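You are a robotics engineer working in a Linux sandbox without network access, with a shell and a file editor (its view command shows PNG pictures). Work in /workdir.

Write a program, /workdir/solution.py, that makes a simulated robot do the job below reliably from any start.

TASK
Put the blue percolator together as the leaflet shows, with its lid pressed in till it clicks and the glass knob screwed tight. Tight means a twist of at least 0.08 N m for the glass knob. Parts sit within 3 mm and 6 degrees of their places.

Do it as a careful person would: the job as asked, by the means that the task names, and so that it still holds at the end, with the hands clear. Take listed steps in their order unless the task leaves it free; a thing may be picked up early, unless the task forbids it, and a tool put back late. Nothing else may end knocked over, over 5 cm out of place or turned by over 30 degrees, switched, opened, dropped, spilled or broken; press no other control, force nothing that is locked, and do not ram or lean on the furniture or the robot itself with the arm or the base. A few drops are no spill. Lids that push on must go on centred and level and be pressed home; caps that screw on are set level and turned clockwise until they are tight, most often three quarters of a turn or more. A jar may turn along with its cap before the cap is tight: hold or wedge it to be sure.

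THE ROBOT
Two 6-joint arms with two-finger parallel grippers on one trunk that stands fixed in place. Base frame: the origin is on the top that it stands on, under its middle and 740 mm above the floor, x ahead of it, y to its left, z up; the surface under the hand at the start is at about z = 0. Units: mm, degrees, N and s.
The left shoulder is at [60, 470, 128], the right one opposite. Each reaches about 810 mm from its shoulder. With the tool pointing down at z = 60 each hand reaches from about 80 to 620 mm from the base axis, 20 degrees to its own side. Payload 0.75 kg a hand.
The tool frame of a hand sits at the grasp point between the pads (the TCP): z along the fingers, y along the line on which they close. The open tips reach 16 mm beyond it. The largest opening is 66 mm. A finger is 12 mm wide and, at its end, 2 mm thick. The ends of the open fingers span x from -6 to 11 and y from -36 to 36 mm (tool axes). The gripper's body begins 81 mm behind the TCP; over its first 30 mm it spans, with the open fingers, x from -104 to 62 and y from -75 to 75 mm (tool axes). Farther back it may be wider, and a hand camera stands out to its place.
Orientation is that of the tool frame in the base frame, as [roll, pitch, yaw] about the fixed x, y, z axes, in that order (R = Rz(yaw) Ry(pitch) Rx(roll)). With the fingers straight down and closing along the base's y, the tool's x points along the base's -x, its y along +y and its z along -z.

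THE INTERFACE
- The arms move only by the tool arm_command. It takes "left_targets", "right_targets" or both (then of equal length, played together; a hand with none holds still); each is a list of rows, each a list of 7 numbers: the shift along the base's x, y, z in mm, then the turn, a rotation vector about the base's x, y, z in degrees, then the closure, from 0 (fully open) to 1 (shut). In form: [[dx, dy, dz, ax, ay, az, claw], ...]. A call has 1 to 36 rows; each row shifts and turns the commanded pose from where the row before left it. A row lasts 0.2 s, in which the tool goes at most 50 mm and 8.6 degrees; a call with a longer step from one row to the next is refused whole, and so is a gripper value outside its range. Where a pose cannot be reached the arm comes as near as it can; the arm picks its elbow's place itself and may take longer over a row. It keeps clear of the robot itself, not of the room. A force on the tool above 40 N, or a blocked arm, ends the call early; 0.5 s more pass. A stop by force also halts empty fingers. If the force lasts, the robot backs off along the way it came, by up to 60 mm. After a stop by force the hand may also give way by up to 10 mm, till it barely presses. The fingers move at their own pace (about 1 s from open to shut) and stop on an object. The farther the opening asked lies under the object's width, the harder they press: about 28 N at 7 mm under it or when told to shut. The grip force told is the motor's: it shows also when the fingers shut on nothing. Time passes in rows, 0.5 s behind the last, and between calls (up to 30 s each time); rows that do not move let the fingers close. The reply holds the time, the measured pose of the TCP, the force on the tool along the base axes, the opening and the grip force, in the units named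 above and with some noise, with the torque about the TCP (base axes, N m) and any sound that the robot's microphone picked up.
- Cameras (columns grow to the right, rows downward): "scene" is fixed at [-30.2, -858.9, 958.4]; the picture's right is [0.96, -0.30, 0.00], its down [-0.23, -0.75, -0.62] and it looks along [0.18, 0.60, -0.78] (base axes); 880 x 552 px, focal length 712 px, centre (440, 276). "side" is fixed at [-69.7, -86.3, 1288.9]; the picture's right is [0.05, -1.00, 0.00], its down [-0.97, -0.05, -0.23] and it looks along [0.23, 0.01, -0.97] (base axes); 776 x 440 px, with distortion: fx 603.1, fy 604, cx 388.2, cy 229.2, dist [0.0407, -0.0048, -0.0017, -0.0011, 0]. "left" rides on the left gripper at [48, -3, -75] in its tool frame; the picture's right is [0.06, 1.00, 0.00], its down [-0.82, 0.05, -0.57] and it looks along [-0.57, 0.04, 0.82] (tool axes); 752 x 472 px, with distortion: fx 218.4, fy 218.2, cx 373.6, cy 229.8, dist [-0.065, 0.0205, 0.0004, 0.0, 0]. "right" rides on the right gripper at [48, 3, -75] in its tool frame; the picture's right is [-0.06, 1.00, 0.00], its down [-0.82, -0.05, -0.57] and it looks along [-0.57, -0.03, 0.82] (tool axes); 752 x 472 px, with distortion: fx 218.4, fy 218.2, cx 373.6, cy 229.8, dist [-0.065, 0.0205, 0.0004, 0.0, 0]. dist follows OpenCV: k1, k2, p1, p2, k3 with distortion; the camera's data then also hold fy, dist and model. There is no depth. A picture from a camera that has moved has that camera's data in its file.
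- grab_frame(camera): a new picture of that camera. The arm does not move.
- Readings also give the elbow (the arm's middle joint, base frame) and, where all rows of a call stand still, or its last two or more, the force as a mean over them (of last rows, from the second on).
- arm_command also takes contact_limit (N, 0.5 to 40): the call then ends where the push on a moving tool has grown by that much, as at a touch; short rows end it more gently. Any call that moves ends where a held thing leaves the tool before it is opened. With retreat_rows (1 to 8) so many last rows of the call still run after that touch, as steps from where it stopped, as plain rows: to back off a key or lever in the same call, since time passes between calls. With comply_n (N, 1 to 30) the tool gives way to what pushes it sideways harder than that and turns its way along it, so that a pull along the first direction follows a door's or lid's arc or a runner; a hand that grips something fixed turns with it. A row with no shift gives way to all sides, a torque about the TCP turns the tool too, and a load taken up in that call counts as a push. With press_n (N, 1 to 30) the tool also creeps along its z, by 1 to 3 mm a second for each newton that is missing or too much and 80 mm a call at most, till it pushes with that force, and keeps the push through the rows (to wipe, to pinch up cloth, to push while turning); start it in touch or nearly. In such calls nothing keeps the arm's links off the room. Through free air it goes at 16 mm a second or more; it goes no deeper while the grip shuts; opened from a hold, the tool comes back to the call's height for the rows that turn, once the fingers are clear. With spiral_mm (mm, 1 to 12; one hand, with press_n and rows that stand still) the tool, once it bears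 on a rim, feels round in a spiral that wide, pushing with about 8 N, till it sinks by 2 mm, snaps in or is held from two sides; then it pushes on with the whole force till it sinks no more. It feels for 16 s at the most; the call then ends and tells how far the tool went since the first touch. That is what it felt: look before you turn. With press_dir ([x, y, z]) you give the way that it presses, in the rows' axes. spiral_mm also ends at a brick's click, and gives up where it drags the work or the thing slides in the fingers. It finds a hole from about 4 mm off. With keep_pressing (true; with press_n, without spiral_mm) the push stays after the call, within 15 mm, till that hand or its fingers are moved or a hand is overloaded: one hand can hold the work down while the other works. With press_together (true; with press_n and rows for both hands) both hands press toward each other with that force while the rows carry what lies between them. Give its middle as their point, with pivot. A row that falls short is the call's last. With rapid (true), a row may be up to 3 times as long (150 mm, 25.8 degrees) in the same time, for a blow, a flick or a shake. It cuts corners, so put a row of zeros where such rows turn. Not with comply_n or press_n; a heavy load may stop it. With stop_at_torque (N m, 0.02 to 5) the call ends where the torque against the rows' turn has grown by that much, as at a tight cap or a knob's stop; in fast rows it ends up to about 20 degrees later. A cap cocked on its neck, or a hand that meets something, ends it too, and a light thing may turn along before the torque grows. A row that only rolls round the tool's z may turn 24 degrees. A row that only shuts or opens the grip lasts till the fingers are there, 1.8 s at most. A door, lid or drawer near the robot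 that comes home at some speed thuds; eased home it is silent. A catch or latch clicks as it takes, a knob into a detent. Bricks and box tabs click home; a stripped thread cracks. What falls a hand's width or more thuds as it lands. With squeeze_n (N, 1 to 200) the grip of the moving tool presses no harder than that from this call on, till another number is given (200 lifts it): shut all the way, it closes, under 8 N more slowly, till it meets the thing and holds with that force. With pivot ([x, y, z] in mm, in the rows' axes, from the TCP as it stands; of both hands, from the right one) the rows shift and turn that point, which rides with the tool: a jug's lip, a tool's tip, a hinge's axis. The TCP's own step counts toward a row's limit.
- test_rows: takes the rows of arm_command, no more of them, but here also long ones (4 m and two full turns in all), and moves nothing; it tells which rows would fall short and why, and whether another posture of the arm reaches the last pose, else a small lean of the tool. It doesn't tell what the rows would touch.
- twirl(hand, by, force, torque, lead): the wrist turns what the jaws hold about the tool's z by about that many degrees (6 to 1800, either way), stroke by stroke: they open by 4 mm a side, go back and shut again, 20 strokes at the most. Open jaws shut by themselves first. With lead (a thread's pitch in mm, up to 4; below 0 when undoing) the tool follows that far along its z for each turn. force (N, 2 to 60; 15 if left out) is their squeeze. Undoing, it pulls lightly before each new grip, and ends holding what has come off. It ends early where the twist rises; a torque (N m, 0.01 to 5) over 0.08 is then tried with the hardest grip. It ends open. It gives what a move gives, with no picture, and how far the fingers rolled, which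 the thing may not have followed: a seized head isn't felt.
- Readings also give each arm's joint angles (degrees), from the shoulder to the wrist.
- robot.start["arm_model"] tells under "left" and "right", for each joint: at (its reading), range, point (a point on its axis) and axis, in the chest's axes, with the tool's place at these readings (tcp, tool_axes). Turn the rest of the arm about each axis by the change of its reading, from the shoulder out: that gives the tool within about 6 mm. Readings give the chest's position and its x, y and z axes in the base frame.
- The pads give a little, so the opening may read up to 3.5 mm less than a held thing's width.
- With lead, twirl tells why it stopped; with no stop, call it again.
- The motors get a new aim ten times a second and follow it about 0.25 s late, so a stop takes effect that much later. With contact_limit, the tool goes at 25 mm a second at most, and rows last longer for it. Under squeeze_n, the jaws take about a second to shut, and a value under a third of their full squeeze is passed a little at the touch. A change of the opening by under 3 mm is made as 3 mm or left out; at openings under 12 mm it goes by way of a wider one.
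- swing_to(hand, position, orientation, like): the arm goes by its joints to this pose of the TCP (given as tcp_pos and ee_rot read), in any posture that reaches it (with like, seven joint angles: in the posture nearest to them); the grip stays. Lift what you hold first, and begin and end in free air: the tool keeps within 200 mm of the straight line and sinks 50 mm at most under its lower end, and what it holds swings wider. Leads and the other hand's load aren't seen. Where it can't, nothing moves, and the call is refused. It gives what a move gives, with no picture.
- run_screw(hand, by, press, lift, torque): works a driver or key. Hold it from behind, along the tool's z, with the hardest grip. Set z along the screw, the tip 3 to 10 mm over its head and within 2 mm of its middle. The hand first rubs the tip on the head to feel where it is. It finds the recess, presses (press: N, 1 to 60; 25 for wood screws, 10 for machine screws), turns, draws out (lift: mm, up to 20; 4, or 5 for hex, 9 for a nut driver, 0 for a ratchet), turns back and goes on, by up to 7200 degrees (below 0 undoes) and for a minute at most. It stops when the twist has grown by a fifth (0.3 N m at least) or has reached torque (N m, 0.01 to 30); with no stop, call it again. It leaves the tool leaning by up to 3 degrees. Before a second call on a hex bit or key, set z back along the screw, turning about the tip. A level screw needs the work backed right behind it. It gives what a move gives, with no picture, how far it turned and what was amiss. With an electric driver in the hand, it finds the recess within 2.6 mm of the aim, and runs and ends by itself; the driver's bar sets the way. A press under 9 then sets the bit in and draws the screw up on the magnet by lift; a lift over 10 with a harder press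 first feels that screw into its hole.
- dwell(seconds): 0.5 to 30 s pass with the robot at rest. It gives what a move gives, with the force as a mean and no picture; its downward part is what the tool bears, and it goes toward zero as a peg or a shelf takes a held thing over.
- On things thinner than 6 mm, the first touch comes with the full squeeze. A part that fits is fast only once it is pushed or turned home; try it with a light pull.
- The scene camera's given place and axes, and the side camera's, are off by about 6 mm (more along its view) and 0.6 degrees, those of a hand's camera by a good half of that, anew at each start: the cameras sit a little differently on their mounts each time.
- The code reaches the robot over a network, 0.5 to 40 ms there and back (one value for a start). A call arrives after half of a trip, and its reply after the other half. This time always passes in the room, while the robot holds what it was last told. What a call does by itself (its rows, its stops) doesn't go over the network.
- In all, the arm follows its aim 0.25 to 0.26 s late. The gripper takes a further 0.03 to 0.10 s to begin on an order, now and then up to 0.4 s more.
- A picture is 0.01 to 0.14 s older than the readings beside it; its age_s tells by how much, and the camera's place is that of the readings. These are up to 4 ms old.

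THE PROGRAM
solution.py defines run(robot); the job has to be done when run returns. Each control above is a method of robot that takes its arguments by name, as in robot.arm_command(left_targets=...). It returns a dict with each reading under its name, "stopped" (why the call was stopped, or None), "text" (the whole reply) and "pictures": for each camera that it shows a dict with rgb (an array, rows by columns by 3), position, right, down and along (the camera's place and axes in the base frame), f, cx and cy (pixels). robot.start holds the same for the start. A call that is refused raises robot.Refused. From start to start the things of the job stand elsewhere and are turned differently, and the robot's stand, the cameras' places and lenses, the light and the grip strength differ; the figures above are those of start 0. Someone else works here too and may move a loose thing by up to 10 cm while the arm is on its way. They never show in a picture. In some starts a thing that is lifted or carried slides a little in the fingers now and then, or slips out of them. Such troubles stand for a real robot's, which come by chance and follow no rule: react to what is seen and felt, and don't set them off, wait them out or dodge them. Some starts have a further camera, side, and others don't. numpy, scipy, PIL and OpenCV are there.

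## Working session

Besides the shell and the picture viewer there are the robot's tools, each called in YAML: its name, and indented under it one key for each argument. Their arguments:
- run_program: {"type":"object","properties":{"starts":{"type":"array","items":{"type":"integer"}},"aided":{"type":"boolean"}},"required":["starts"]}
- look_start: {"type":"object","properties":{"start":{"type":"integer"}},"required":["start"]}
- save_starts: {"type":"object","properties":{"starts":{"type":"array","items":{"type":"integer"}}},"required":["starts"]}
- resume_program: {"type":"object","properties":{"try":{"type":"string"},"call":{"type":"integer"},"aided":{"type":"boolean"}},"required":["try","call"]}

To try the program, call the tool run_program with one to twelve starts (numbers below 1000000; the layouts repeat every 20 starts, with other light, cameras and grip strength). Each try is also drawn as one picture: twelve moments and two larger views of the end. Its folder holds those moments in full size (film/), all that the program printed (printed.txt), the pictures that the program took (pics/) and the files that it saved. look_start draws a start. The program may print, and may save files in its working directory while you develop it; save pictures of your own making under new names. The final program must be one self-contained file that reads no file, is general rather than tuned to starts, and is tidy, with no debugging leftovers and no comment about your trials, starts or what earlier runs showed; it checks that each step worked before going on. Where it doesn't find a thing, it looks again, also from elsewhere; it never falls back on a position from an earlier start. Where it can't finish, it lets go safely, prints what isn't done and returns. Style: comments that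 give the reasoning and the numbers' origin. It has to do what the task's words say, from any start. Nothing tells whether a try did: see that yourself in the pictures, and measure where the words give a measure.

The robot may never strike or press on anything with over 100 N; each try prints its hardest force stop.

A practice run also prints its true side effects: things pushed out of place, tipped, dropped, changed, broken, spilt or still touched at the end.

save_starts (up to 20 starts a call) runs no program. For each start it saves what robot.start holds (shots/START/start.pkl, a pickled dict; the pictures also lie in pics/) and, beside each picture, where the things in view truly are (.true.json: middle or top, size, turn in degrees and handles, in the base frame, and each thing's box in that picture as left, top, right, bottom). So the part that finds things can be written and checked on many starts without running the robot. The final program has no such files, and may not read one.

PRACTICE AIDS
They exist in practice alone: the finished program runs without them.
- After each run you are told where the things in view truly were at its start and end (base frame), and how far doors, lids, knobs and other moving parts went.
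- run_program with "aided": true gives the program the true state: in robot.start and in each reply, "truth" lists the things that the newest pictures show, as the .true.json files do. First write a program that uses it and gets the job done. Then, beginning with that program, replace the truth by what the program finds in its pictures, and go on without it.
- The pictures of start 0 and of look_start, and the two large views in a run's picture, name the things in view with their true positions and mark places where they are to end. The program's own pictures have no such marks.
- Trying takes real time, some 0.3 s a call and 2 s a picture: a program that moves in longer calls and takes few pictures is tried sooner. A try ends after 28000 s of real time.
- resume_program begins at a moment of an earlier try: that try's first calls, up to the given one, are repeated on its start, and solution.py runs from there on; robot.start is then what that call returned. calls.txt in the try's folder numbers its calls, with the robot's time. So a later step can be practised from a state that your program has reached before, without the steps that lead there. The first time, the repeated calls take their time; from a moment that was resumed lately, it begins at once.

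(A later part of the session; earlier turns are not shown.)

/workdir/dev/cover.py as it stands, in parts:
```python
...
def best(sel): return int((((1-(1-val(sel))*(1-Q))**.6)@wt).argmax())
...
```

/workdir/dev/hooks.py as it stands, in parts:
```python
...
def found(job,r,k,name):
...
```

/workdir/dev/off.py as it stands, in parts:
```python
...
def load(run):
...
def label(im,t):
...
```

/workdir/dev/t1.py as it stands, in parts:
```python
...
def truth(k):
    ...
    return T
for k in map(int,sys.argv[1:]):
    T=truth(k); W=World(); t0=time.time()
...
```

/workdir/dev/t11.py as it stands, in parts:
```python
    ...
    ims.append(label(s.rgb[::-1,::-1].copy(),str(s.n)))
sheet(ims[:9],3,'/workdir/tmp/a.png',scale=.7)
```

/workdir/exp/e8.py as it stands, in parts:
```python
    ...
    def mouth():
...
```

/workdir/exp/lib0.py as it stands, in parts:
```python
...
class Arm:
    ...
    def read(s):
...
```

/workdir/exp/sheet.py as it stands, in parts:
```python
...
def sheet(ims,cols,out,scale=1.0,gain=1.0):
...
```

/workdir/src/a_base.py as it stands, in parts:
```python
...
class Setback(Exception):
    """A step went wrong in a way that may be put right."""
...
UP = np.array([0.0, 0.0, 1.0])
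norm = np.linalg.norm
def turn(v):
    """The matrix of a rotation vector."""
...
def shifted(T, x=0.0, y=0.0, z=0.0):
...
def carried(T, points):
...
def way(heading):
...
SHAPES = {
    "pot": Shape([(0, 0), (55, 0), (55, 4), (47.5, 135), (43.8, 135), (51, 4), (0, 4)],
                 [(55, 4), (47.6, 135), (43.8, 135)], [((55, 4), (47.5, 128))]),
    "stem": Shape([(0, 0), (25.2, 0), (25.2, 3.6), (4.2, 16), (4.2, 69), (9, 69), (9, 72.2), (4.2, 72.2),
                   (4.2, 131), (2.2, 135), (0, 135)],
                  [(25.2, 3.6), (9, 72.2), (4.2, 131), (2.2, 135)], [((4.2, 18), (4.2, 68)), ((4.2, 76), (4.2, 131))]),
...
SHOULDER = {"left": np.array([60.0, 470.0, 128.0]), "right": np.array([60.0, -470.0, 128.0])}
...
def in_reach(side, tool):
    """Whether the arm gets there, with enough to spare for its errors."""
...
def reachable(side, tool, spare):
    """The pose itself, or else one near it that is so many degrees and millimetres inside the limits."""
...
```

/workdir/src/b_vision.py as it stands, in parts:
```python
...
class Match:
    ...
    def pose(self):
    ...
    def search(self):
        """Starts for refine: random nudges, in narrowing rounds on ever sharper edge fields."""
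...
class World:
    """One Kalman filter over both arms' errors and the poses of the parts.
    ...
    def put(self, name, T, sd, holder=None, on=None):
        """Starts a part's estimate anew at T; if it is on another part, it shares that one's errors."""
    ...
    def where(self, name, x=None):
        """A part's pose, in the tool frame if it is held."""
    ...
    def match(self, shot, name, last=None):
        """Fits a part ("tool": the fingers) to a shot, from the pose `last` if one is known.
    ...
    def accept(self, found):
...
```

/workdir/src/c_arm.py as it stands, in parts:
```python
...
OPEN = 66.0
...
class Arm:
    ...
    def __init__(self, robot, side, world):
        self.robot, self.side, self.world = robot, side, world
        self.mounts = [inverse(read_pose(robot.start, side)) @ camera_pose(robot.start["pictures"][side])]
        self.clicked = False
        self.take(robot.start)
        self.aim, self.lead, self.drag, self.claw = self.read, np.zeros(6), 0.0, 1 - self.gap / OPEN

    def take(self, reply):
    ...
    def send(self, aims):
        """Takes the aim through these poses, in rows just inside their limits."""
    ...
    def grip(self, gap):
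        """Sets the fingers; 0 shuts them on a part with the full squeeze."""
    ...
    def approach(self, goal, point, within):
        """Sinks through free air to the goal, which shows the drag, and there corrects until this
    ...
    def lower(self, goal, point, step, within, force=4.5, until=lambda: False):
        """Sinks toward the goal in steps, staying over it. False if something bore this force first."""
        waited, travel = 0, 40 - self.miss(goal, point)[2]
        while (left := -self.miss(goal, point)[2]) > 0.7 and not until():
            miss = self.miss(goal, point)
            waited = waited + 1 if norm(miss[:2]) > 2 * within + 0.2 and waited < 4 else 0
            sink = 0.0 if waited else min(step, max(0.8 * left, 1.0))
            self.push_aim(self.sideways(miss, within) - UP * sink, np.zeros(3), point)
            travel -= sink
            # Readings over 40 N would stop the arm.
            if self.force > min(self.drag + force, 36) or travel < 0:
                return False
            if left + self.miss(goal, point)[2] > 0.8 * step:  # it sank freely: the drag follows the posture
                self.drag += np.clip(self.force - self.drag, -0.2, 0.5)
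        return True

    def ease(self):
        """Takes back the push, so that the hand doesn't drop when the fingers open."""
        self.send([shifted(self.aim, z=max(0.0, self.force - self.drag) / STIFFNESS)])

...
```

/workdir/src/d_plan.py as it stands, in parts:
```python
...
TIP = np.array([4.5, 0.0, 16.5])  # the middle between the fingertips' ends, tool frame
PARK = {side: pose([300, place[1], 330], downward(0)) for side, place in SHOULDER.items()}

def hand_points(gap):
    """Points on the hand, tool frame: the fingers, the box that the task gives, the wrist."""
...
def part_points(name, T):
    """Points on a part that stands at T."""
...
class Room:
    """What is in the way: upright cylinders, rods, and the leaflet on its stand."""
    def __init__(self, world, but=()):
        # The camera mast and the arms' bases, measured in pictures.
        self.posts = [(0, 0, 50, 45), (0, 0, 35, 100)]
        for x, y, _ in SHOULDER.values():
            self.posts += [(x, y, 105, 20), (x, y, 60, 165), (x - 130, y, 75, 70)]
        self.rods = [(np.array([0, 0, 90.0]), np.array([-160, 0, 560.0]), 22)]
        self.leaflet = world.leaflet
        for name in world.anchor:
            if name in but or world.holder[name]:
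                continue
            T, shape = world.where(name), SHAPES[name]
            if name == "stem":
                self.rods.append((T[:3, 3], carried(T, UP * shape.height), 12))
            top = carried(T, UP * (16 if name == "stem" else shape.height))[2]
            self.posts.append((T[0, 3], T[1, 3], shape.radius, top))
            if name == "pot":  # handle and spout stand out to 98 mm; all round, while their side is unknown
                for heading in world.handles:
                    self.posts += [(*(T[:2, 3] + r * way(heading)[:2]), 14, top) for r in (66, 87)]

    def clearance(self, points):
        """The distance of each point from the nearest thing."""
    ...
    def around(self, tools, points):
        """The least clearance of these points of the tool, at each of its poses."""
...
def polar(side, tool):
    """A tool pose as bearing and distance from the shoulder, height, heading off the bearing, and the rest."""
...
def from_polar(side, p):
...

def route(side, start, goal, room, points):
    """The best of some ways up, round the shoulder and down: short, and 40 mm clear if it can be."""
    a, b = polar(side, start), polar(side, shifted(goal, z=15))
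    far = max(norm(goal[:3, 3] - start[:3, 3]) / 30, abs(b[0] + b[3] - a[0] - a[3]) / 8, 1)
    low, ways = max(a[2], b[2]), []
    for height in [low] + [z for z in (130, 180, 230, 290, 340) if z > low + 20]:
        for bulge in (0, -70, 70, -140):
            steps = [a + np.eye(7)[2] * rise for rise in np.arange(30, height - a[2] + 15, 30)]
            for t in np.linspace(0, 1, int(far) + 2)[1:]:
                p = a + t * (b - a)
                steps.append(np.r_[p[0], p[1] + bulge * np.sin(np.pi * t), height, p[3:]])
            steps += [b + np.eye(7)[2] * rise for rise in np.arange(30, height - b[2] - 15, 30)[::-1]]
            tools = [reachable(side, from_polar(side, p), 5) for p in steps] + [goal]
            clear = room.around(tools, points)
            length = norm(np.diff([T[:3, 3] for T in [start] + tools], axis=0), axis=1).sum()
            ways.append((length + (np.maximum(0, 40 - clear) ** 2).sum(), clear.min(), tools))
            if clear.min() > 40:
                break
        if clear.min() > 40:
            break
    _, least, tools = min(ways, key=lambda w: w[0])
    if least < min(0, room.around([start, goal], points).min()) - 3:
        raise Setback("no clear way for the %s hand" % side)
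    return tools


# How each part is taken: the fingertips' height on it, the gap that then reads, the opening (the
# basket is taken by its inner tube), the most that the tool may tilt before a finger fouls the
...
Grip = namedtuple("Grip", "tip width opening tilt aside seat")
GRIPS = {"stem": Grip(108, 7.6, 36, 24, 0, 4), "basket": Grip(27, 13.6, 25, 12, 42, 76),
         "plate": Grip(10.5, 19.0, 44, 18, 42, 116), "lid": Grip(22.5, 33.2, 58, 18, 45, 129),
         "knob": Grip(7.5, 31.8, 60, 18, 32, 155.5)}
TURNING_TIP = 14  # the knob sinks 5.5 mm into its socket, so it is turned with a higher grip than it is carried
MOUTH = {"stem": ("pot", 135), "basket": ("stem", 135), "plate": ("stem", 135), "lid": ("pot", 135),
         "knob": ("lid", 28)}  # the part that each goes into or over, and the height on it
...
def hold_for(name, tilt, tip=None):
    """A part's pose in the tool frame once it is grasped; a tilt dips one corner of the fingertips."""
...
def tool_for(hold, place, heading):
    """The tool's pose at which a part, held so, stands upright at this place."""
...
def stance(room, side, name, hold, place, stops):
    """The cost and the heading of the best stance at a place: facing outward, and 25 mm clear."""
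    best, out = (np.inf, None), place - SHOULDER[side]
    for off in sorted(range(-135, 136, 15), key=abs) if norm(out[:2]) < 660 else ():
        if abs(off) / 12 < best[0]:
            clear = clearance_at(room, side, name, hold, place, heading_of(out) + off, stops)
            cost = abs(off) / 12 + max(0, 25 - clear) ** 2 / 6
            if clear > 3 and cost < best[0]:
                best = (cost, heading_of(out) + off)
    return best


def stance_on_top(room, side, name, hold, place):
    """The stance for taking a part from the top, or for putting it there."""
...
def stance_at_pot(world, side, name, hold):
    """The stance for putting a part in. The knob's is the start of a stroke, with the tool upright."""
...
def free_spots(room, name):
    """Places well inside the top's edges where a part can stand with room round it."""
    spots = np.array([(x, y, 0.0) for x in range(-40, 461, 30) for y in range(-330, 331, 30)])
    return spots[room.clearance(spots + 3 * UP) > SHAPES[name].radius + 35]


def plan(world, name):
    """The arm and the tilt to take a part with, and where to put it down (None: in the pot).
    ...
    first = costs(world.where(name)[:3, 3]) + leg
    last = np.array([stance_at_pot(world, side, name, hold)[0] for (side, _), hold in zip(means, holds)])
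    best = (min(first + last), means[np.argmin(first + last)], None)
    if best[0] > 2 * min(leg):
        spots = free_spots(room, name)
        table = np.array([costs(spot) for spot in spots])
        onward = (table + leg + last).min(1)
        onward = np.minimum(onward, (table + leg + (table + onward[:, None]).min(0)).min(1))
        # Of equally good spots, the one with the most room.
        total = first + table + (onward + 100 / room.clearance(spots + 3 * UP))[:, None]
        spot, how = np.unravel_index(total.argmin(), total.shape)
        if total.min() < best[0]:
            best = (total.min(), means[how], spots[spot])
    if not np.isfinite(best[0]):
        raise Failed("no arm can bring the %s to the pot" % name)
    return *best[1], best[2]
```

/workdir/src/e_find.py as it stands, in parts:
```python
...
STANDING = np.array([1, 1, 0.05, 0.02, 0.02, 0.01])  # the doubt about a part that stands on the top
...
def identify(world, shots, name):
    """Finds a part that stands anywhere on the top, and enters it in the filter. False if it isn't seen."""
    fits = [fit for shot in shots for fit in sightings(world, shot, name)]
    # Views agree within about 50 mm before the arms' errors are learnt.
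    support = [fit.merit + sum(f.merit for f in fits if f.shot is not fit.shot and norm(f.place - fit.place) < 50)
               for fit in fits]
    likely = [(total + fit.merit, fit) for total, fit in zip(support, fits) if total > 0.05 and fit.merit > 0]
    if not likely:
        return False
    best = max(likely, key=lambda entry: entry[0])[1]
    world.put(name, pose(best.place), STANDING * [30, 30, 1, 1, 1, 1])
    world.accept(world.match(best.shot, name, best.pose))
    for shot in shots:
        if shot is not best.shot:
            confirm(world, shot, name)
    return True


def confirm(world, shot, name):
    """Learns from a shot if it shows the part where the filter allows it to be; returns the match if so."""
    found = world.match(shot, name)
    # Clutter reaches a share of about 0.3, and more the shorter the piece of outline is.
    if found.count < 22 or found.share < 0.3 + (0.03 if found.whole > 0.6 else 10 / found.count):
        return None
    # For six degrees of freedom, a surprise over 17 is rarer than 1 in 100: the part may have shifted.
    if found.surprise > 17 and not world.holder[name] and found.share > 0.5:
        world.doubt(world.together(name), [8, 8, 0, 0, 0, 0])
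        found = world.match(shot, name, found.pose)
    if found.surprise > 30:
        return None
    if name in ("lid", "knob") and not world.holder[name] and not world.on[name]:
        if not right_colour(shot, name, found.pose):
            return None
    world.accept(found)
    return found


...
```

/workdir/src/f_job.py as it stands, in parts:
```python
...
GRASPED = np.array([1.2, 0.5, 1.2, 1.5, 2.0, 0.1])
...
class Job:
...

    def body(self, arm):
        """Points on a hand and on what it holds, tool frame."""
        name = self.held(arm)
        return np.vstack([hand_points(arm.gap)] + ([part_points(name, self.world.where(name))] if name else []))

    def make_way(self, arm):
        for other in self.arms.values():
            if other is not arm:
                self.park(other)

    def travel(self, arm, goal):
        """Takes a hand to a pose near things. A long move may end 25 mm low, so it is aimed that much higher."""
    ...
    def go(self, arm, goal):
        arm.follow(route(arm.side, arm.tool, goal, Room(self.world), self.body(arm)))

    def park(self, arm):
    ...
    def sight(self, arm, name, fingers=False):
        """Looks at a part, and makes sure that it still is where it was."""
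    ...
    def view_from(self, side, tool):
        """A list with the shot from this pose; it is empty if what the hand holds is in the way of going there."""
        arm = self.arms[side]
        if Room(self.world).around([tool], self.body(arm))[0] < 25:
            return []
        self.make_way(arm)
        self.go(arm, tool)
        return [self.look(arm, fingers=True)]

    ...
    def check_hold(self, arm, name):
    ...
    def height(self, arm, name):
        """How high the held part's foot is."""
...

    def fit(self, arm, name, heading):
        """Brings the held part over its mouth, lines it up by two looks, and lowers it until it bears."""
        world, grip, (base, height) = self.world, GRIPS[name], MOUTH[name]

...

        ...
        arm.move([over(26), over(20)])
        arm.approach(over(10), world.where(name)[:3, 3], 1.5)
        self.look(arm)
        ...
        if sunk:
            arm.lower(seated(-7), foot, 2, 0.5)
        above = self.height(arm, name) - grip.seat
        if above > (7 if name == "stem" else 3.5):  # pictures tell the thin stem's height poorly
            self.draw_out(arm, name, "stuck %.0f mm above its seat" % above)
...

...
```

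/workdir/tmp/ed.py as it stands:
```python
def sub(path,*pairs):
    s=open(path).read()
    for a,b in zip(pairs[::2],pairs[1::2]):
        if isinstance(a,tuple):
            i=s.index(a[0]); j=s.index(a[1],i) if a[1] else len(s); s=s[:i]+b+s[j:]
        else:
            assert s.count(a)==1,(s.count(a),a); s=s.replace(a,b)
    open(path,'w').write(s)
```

```bash
cd /workdir && cat > tmp/e.py <<'EOF'
exec(open('tmp/ed.py').read())
sub('src/c_arm.py',
'''        self.aim, self.lead, self.drag, self.claw = self.read, np.zeros(6), 0.0, 1 - self.gap / OPEN
''','''        self.aim, self.lead, self.drag = self.read, np.zeros(6), 0.0
        self.claw = max(0.0, 1 - self.gap / OPEN)
''',
'''    def ease(self):''','''    def jiggle(self):
        """Circles by a little more than the joints' backlash, so that a part caught on an edge slips off it."""
        self.send([shifted(self.aim, *2.5 * way(a)) for a in range(0, 361, 60)] + [self.aim])

    def ease(self):''')
sub('src/d_plan.py',
('        # The camera mast and','        self.rods = '),'''        # The camera mast and the arms' bases, measured in pictures. The arm refuses to come lower
        # than 90 mm within 112 mm of its own axis.
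        self.posts = [(0, 0, 50, 45), (0, 0, 35, 100)]
        for x, y, _ in SHOULDER.values():
            self.posts += [(x, y, 112, 90), (x, y, 60, 165), (x - 130, y, 75, 70)]
''',
('def route(','# How each part is taken'),'''def route(side, start, goal, room, hand, load):
    """The cost and the poses of the best way round the shoulder, for these points of the hand and its load.

    It keeps 30 mm clear. An empty hand stays up; a load is kept low and off other things, in case it slips.
    """
    a, b = polar(side, start), polar(side, shifted(goal, z=15))
    count = int(max(norm(goal[:2, 3] - start[:2, 3]) / 30, abs(b[0] + b[3] - a[0] - a[3]) / 8)) + 2
    points, up, ways = np.vstack([hand, load]), np.eye(7)[2], []
    low = a[2] + 45 - carried(start, load)[:, 2].min() if len(load) else max(a[2], b[2])
    for bulge in (0, -70, 70, -140):
        steps = [a + t * (b - a) + np.eye(7)[1] * bulge * np.sin(np.pi * t) for t in np.linspace(0, 1, count)]
        flat = np.array([carried(from_polar(side, p * (1 - up)), points) for p in steps])
        heights = np.r_[max(a[2], low), np.full(count - 2, low), max(b[2], low)]
        tight = np.ones(count, bool)
        while tight.any():
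            tight[tight] = room.clearance(flat[tight] + heights[tight, None, None] * UP).min(1) < 30
            tight &= heights < 330
            heights[tight] += 20
        # Up once and down once, a step early and a step late, as the arm cuts corners.
        early = np.maximum.accumulate(np.r_[heights[1:], heights[-1]].clip(heights[0]))
        late = np.maximum.accumulate(np.r_[heights[-2::-1], heights[0]].clip(heights[-1]))[::-1]
        steps = [a] + [p * (1 - up) + z * up for p, z in zip(steps, np.minimum(early, late))] + [b]
        tools = [start]
        for p, q in zip(steps, steps[1:]):
            if norm(q - p) > 8:
                tools += [reachable(side, from_polar(side, r), 5)
                          for r in np.linspace(p, q, int(abs(q[2] - p[2]) / 30) + 2)[1:]]
        tools = tools[1:] + [goal]
        clear = room.around(tools, points)
        lengths = norm(np.diff([T[:3, 3] for T in [start] + tools], axis=0), axis=1)
        if len(load):
            held = np.array([carried(T, load) for T in tools])
            lengths *= 1 + held[..., 2].min(1) / 100 + OVER_THINGS * (room.clearance(held * [1, 1, 0]).min(1) < 10)
        if clear.min() > min(0, room.around([start, goal], points).min()) - 3:
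            ways.append((lengths.sum() + (np.maximum(0, 30 - clear) ** 2).sum(), tools))
    return min(ways, key=lambda w: w[0], default=(np.inf, None))


''',
'''PARK = {side''','''OVER_THINGS = 6  # the extra cost of a millimetre that a part is carried over something
PARK = {side''',
('GRIPS = {"stem"','TURNING_TIP'),'''GRIPS = {"stem": Grip(108, 7.6, 36, 24, 0, 4), "basket": Grip(29.5, 13.6, 25, 12, 47, 76),
         "plate": Grip(10.5, 19.0, 44, 18, 47, 116), "lid": Grip(22.5, 33.2, 58, 18, 47, 129),
         "knob": Grip(7.5, 31.8, 60, 18, 35, 155.5)}
''')
sub('src/e_find.py',
'''    # Clutter reaches a share of about 0.3, and more the shorter the piece of outline is.
    if found.count < 22 or found.share < 0.3 + (0.03 if found.whole > 0.6 else 10 / found.count):
        return None
''','''    if found.count < 22:
        return None
    # Clutter reaches a share of about 0.3; more the shorter the piece of outline and the wider the search.
    wide = 0.0 if world.holder[name] else np.clip(0.015 * (found.reach - 3), 0, 0.15)
    if found.share < 0.3 + wide + (0.03 if found.whole > 0.6 else 10 / found.count):
        return None
''',
('    world.accept(world.match(best.shot','    return True'),'''    world.accept(world.match(best.shot, name, best.pose))
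    # The shots that showed the part by themselves come first: they leave the others less to search.
    merits = {id(f.shot): f.merit for f in fits if norm(f.place - best.place) < 50}
    for shot in sorted(shots, key=lambda s: -merits.get(id(s), 0)):
        if shot is not best.shot:
            confirm(world, shot, name)
''')
sub('src/f_job.py',
('    def body(','    def make_way'),'''    def body(self, arm):
        """Points on a hand, and points on what it holds, tool frame."""
        name = self.held(arm)
        return hand_points(arm.gap), part_points(name, self.world.where(name)) if name else np.zeros((0, 3))

''',
'''        arm.follow(route(arm.side, arm.tool, goal, Room(self.world), self.body(arm)))
''','''        tools = route(arm.side, arm.tool, goal, Room(self.world), *self.body(arm))[1]
        if tools is None:
            raise Setback("no clear way for the %s hand" % arm.side)
        arm.follow(tools)
''',
'around([tool], self.body(arm))','around([tool], np.vstack(self.body(arm)))',
('    def fit(self','        arm.approach(over(10)'),'''    def bring(self, arm, name, above, heading):
        """Carries the held part up beside the pot, and from there to a little aside from the pose above its mouth.

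        The part hides what is right under it; ahead of the mouth or beside it, the camera looks past it.
        """
        room, ways = Room(self.world), []
        for off in range(-135, 181, 45):
            aside = shifted(above, *GRIPS[name].aside * way(heading + np.clip(off, -50, 50)))
            entry = shifted(above, *(SHAPES["pot"].radius + SHAPES[name].radius + 15) * way(heading + off))
            if in_reach(arm.side, aside) and in_reach(arm.side, entry):
                cost = route(arm.side, arm.tool, entry, room, *self.body(arm))[0]
                ways.append((cost + OVER_THINGS * norm(aside - entry), entry, aside))
        aside = shifted(above, *GRIPS[name].aside * way(heading))
        ways.append((route(arm.side, arm.tool, aside, room, *self.body(arm))[0], aside, aside))
        _, entry, aside = min(ways, key=lambda w: w[0])
        self.travel(arm, entry)
        arm.move([aside])

    def fit(self, arm, name, heading):
        """Brings the held part over its mouth, lines it up by two looks, and lowers it until it bears."""
        world, grip, (base, height) = self.world, GRIPS[name], MOUTH[name]

        def over(up):
            return tool_for(world.where(name), carried(world.where(base), height * UP) + up * UP, heading)

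        def seated(up):
            return tool_for(world.where(name), np.r_[world.where("pot")[:2, 3], grip.seat + up], heading)
        self.bring(arm, name, over(26), heading)
        self.check_hold(arm, name)
        self.sight(arm, "pot")
        arm.move([over(26), over(20)])
''',
'''        above = self.height(arm, name) - grip.seat
''','''        if 2.5 < self.height(arm, name) - grip.seat < 9 and name != "knob":
            arm.jiggle()
            arm.lower(seated(-7), foot, 2, 1.0)
        above = self.height(arm, name) - grip.seat
''')
EOF
python3 tmp/e.py && ./build.sh exp/none.py && (python3 dev/t12.py 020_start5[4-9] & python3 dev/t12.py 020_start4 020_start2 020_start5[01]; wait)
cat > dev/t14.py <<'EOF'
# draws the carry routes of a layout
exec(open('/workdir/dev/t1.py').read().split('for k in map')[0])
class A:
    def __init__(s,side,T,gap): s.side,s.tool,s.gap,s.path=side,T,gap,[T]
    def follow(s,t): s.path+=t; s.tool=t[-1]
    move=follow
class J(Job):
    def __init__(s,W): s.world=W; s.arms={}
ims=[]
for k in map(int,sys.argv[1:]):
    T=truth(k); W=World(); t0=time.time(); im=np.full((800,760,3),255,np.uint8); px=lambda p:(int((520-p[1])*.62),int((560-p[0])*.62))
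    for n in SHAPES: W.put(n,pose([*T[n]['centre'][:2],0]),STANDING)
    W.leaflet=pose([*T['leaflet']['centre'][:2],0],turn([0,0,T['leaflet']['yaw']])); W.handles=[T['pot']['yaw'],T['pot']['yaw']+180]
    for x,y,r,top in Room(W).posts: cv2.circle(im,px((x,y)),int(r*.62),(150,150,150),1)
    j=J(W); cols=iter([(255,0,0),(0,160,0),(0,0,255),(200,0,200),(0,170,170)]); tt=0
    for n in GRIPS:
        c=next(cols); s0=0
        for leg in range(4):
            side,tilt,spot=plan(W,n); h=hold_for(n,tilt); p=W.where(n)[:3,3]; hd=stance_on_top(Room(W,[n]),side,n,h,p)[1]
            a=A(side,tool_for(h,p+35*UP,hd),GRIPS[n].width); W.put(n,h,GRASPED,holder=side); t1=time.time()
            if spot is None:
                hd=stance_at_pot(W,side,n,h)[1]; ab=tool_for(h,carried(W.where(MOUTH[n][0]),MOUTH[n][1]*UP)+26*UP,hd); j.bring(a,n,ab,hd); a.move([ab])
            else: j.travel(a,tool_for(h,spot+30*UP,stance_on_top(Room(W),side,n,h,spot)[1]))
            tt+=time.time()-t1
            F=np.array([(t@h)[:3,3] for t in a.path]); S=s0+np.r_[0,np.cumsum(norm(np.diff(F[:,:2],axis=0),axis=1))]; s0=S[-1]+20
            cv2.polylines(im,[np.array([px(f) for f in F])],False,c,2); cv2.polylines(im,[np.c_[10+S*.8,780-F[:,2]].astype(np.int32)],False,c,1)
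            if spot is None: break
            W.put(n,pose(spot),STANDING)
        W.put(n,shifted(W.where('pot'),z=GRIPS[n].seat),STANDING,on='pot')
    ims.append(label(im,'%d  %.1fs'%(k,tt)))
sheet(ims,len(ims) if len(ims)<3 else 3,'/workdir/tmp/a.png',scale=.7)
EOF
python3 dev/t14.py 10 15 2 9 0 14
```

```text
1729 solution.py
020_start2 19s pot 2(1.3) ste 1(0.7) bas 1(0.6) pla 3(1.4) lid 7(3.3) kno 8(3.5) leaf 35 handle -2
020_start54 20s pot 3(1.9) ste 6(3.0) bas 7(3.5) pla 9(3.9) lid 4(2.0) kno 5(2.0) leaf 8 handle -2
020_start44 19s pot 1(0.4) ste 2(0.9) bas 2(0.9) pla 1(0.6) lid 3(1.4) kno 3(1.2) leaf 22 handle -1
020_start55 19s pot 3(1.7) ste 2(1.2) bas 1(0.5) pla 1(0.8) lid 1(0.5) kno 0(0.2) leaf 26 handle 1
020_start45 17s pot 1(0.8) ste 2(0.9) bas 4(2.2) pla 3(1.5) lid 2(0.7) kno 3(1.2) leaf 16 handle -1
020_start58 18s pot 4(2.4) ste 6(3.3) bas 5(2.9) pla 5(2.9) lid 8(3.4) kno 5(2.8) leaf 16 handle -2
020_start48 17s pot 2(1.1) ste 1(0.7) bas 2(0.9) pla 2(1.1) lid 1(0.6) kno 2(0.8) leaf 12 handle 3
020_start59 17s pot 8(4.5) ste 4(2.3) bas 6(3.4) pla 6(3.3) lid 9(3.7) kno 9(4.7) leaf 12 handle 1
020_start49 15s pot 2(1.1) ste 2(1.4) bas 2(0.9) pla 3(1.3) lid 3(1.5) kno 4(1.8) leaf 8 handle 0
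020_start50 16s pot 1(0.7) ste 2(1.2) bas 1(0.7) pla 2(0.9) lid 3(1.4) kno 3(1.3) leaf 129 handle 0
020_start51 16s pot 6(3.3) ste 3(1.6) bas 3(1.5) pla 3(1.5) lid 6(2.9) kno 6(3.1) leaf 26 handle -2
```

View /workdir/tmp/a.png

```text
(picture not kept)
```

```bash
cd /workdir && cat > tmp/e.py <<'EOF'
exec(open('tmp/ed.py').read())
sub('src/d_plan.py',
'if norm(q - p) > 8:','if norm(q - p) > 0.5:',
'facing outward, and 25 mm clear."""','facing outward, and 20 mm clear."""',
'max(0, 25 - clear) ** 2 / 6','max(0, 20 - clear) ** 2 / 8',
'for x in range(-40, 461, 30)','for x in range(20, 461, 30)',
'''        # Of equally good spots, the one with the most room.
        total = first + table + (onward + 100 / room.clearance(spots + 3 * UP))[:, None]
''','''        # Of equally good spots, one that has room and lies on the way.
        detour = sum(norm(spots - world.where(end)[:3, 3], axis=1) for end in (name, "pot"))
        total = first + table + (onward + 150 / room.clearance(spots + 3 * UP) + detour / 150)[:, None]
''')
EOF
python3 tmp/e.py && (python3 dev/t1.py 0 1 2 3 4 5 6 7 8 9 > tmp/p1.txt & python3 dev/t1.py 10 11 12 13 14 15 16 17 18 19 > tmp/p2.txt; wait; cat tmp/p1.txt tmp/p2.txt)
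```

```text
0 12s stem: r+0 h0 c0>c0 | basket: l+0 h60 c5>(140,60) r+0 h0 c0>c0 | plate: l+0 h0 c0>(140,60) r+0 h0 c0>c0 | lid: r+0 h0 c0>c0 | knob: r+0 h0 c13>c0
1 9s stem: l+12 h0 c0>c0 | basket: l+6 h0 c0>c0 | plate: l+0 h0 c0>c4 | lid: r+0 h15 c1>c8 | knob: r-9 h0 c30>(140,-210) r+0 h0 c0>c0
2 13s stem: l+0 h0 c0>c0 | basket: l+0 h0 c0>c0 | plate: l+0 h0 c0>c0 | lid: r-18 h0 c0>c10 | knob: r+0 h-15 c2>(350,0) l+0 h30 c3>c0
3 11s stem: l+0 h0 c0>c0 | basket: l+0 h0 c0>c0 | plate: l+0 h0 c0>c0 | lid: r+0 h0 c0>(200,-30) l+0 h0 c0>c0 | knob: r+0 h-30 c2>(170,-60) l+0 h0 c0>c0
4 19s stem: r+0 h0 c0>c0 | basket: l+0 h0 c0>(200,60) r+0 h0 c0>c0 | plate: l+0 h0 c0>(290,30) r+0 h0 c0>c0 | lid: r+0 h0 c0>c0 | knob: r-18 h0 c6>(260,-330) r+0 h0 c0>c0
5 9s stem: r+0 h0 c0>c0 | basket: l+0 h0 c0>(230,30) r+0 h0 c0>c0 | plate: l+0 h0 c0>(350,0) r+0 h0 c0>c0 | lid: r+0 h0 c0>c0 | knob: r+0 h0 c0>c0
6 17s stem: r+12 h0 c0>c0 | basket: l+0 h30 c2>(140,60) r+0 h0 c0>c0 | plate: l+0 h0 c0>(140,60) r+0 h0 c0>c0 | lid: r+0 h0 c0>c0 | knob: r+0 h-135 c35>c0
7 3s stem: l+0 h0 c0>(140,30) r+0 h0 c0>c0 | basket: l-12 h0 c0>c11 | plate: l-9 h0 c0>c11 | lid: r+0 h-30 c2>c0 | knob: r+0 h0 c0>c0
8 12s stem: l+0 h0 c0>(230,0) r+0 h0 c0>c0 | basket: l+0 h0 c0>(200,60) r+0 h0 c0>c0 | plate: l+0 h0 c0>(230,60) r+0 h0 c0>c0 | lid: r+0 h0 c0>c0 | knob: r+0 h0 c12>c0
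9 6s stem: l+0 h0 c0>(200,0) r+0 h0 c0>c0 | basket: r+12 h45 c5>c0 | plate: l+0 h0 c0>(170,60) r+0 h0 c0>c0 | lid: r+0 h0 c0>c0 | knob: r+0 h0 c0>c0
10 10s stem: r+0 h-15 c1>c0 | basket: l-12 h0 c0>c11 | plate: l-9 h0 c0>c11 | lid: r+0 h0 c10>c0 | knob: r-9 h0 c30>(200,-270) r+0 h0 c0>c0
11 16s stem: r+24 h0 c0>c0 | basket: l+0 h0 c0>(170,60) r+0 h0 c0>c0 | plate: l+0 h0 c0>(170,60) r+0 h0 c0>c0 | lid: r+0 h0 c0>c0 | knob: r-9 h0 c20>(230,-300) r+0 h0 c0>c0
12 9s stem: r+12 h0 c0>c0 | basket: l+0 h0 c0>(260,30) r+0 h0 c0>c0 | plate: l+0 h0 c0>(260,30) r+0 h0 c0>c0 | lid: r+0 h0 c3>c0 | knob: r+0 h60 c7>c0
13 0s stem: r+0 h0 c0>c0 | basket: r+0 h0 c0>c0 | plate: r+0 h0 c0>c0 | lid: r+0 h0 c0>c0 | knob: r+0 h0 c1>c0
14 5s stem: r+0 h-75 c6>c0 | basket: r+12 h0 c0>c0 | plate: l+0 h0 c0>(230,60) r+0 h0 c0>c0 | lid: r+0 h0 c0>c0 | knob: r+0 h0 c5>c0
15 11s stem: r+0 h0 c0>c0 | basket: l+0 h0 c0>(170,-30) r+0 h0 c0>c0 | plate: r+9 h0 c0>c0 | lid: r+0 h0 c0>c0 | knob: r-18 h-15 c12>(20,-240) r+0 h0 c0>c0
16 16s stem: l+0 h0 c0>(110,-30) r+0 h0 c0>c0 | basket: r+0 h0 c0>c0 | plate: l+0 h0 c0>(230,60) r+0 h0 c0>c0 | lid: r+0 h-15 c1>c0 | knob: r-18 h0 c0>(290,-330) r+0 h0 c0>c0
17 0s stem: l+24 h0 c0>c0 | basket: l+0 h0 c0>c9 | plate: l+0 h0 c0>c8 | lid: r+0 h-30 c2>c5 | knob: r+0 h0 c0>c0
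18 11s stem: r+0 h0 c0>c0 | basket: l+0 h0 c0>(170,60) r+0 h0 c0>c0 | plate: r+0 h0 c0>c0 | lid: r+0 h0 c0>c0 | knob: r-9 h15 c32>(50,-240) r+0 h0 c0>c0
19 11s stem: l+0 h0 c0>(110,30) r+0 h0 c0>c0 | basket: r+12 h0 c0>c0 | plate: l-9 h0 c0>c11 | lid: r+0 h0 c0>c0 | knob: r-18 h0 c10>(80,-210) r+0 h0 c0>c0
```

```bash
cd /workdir && ls && wc -l src/*.py && cat build.sh
```

```text
__pycache__
build.sh
dev
exp
pics
runs
shots
solution.py
src
start0
tmp
  269 src/a_base.py
  321 src/b_vision.py
  136 src/c_arm.py
  238 src/d_plan.py
  189 src/e_find.py
  475 src/f_job.py
 1628 total
#!/bin/sh
# build.sh            -> final program;  build.sh FILE -> with dev hooks and an experiment
cd /workdir
if [ -z "$1" ]; then cat src/*.py > solution.py; else cat src/*.py dev/hooks.py "$@" > solution.py; fi
python3 -m py_compile solution.py && wc -l solution.py
```

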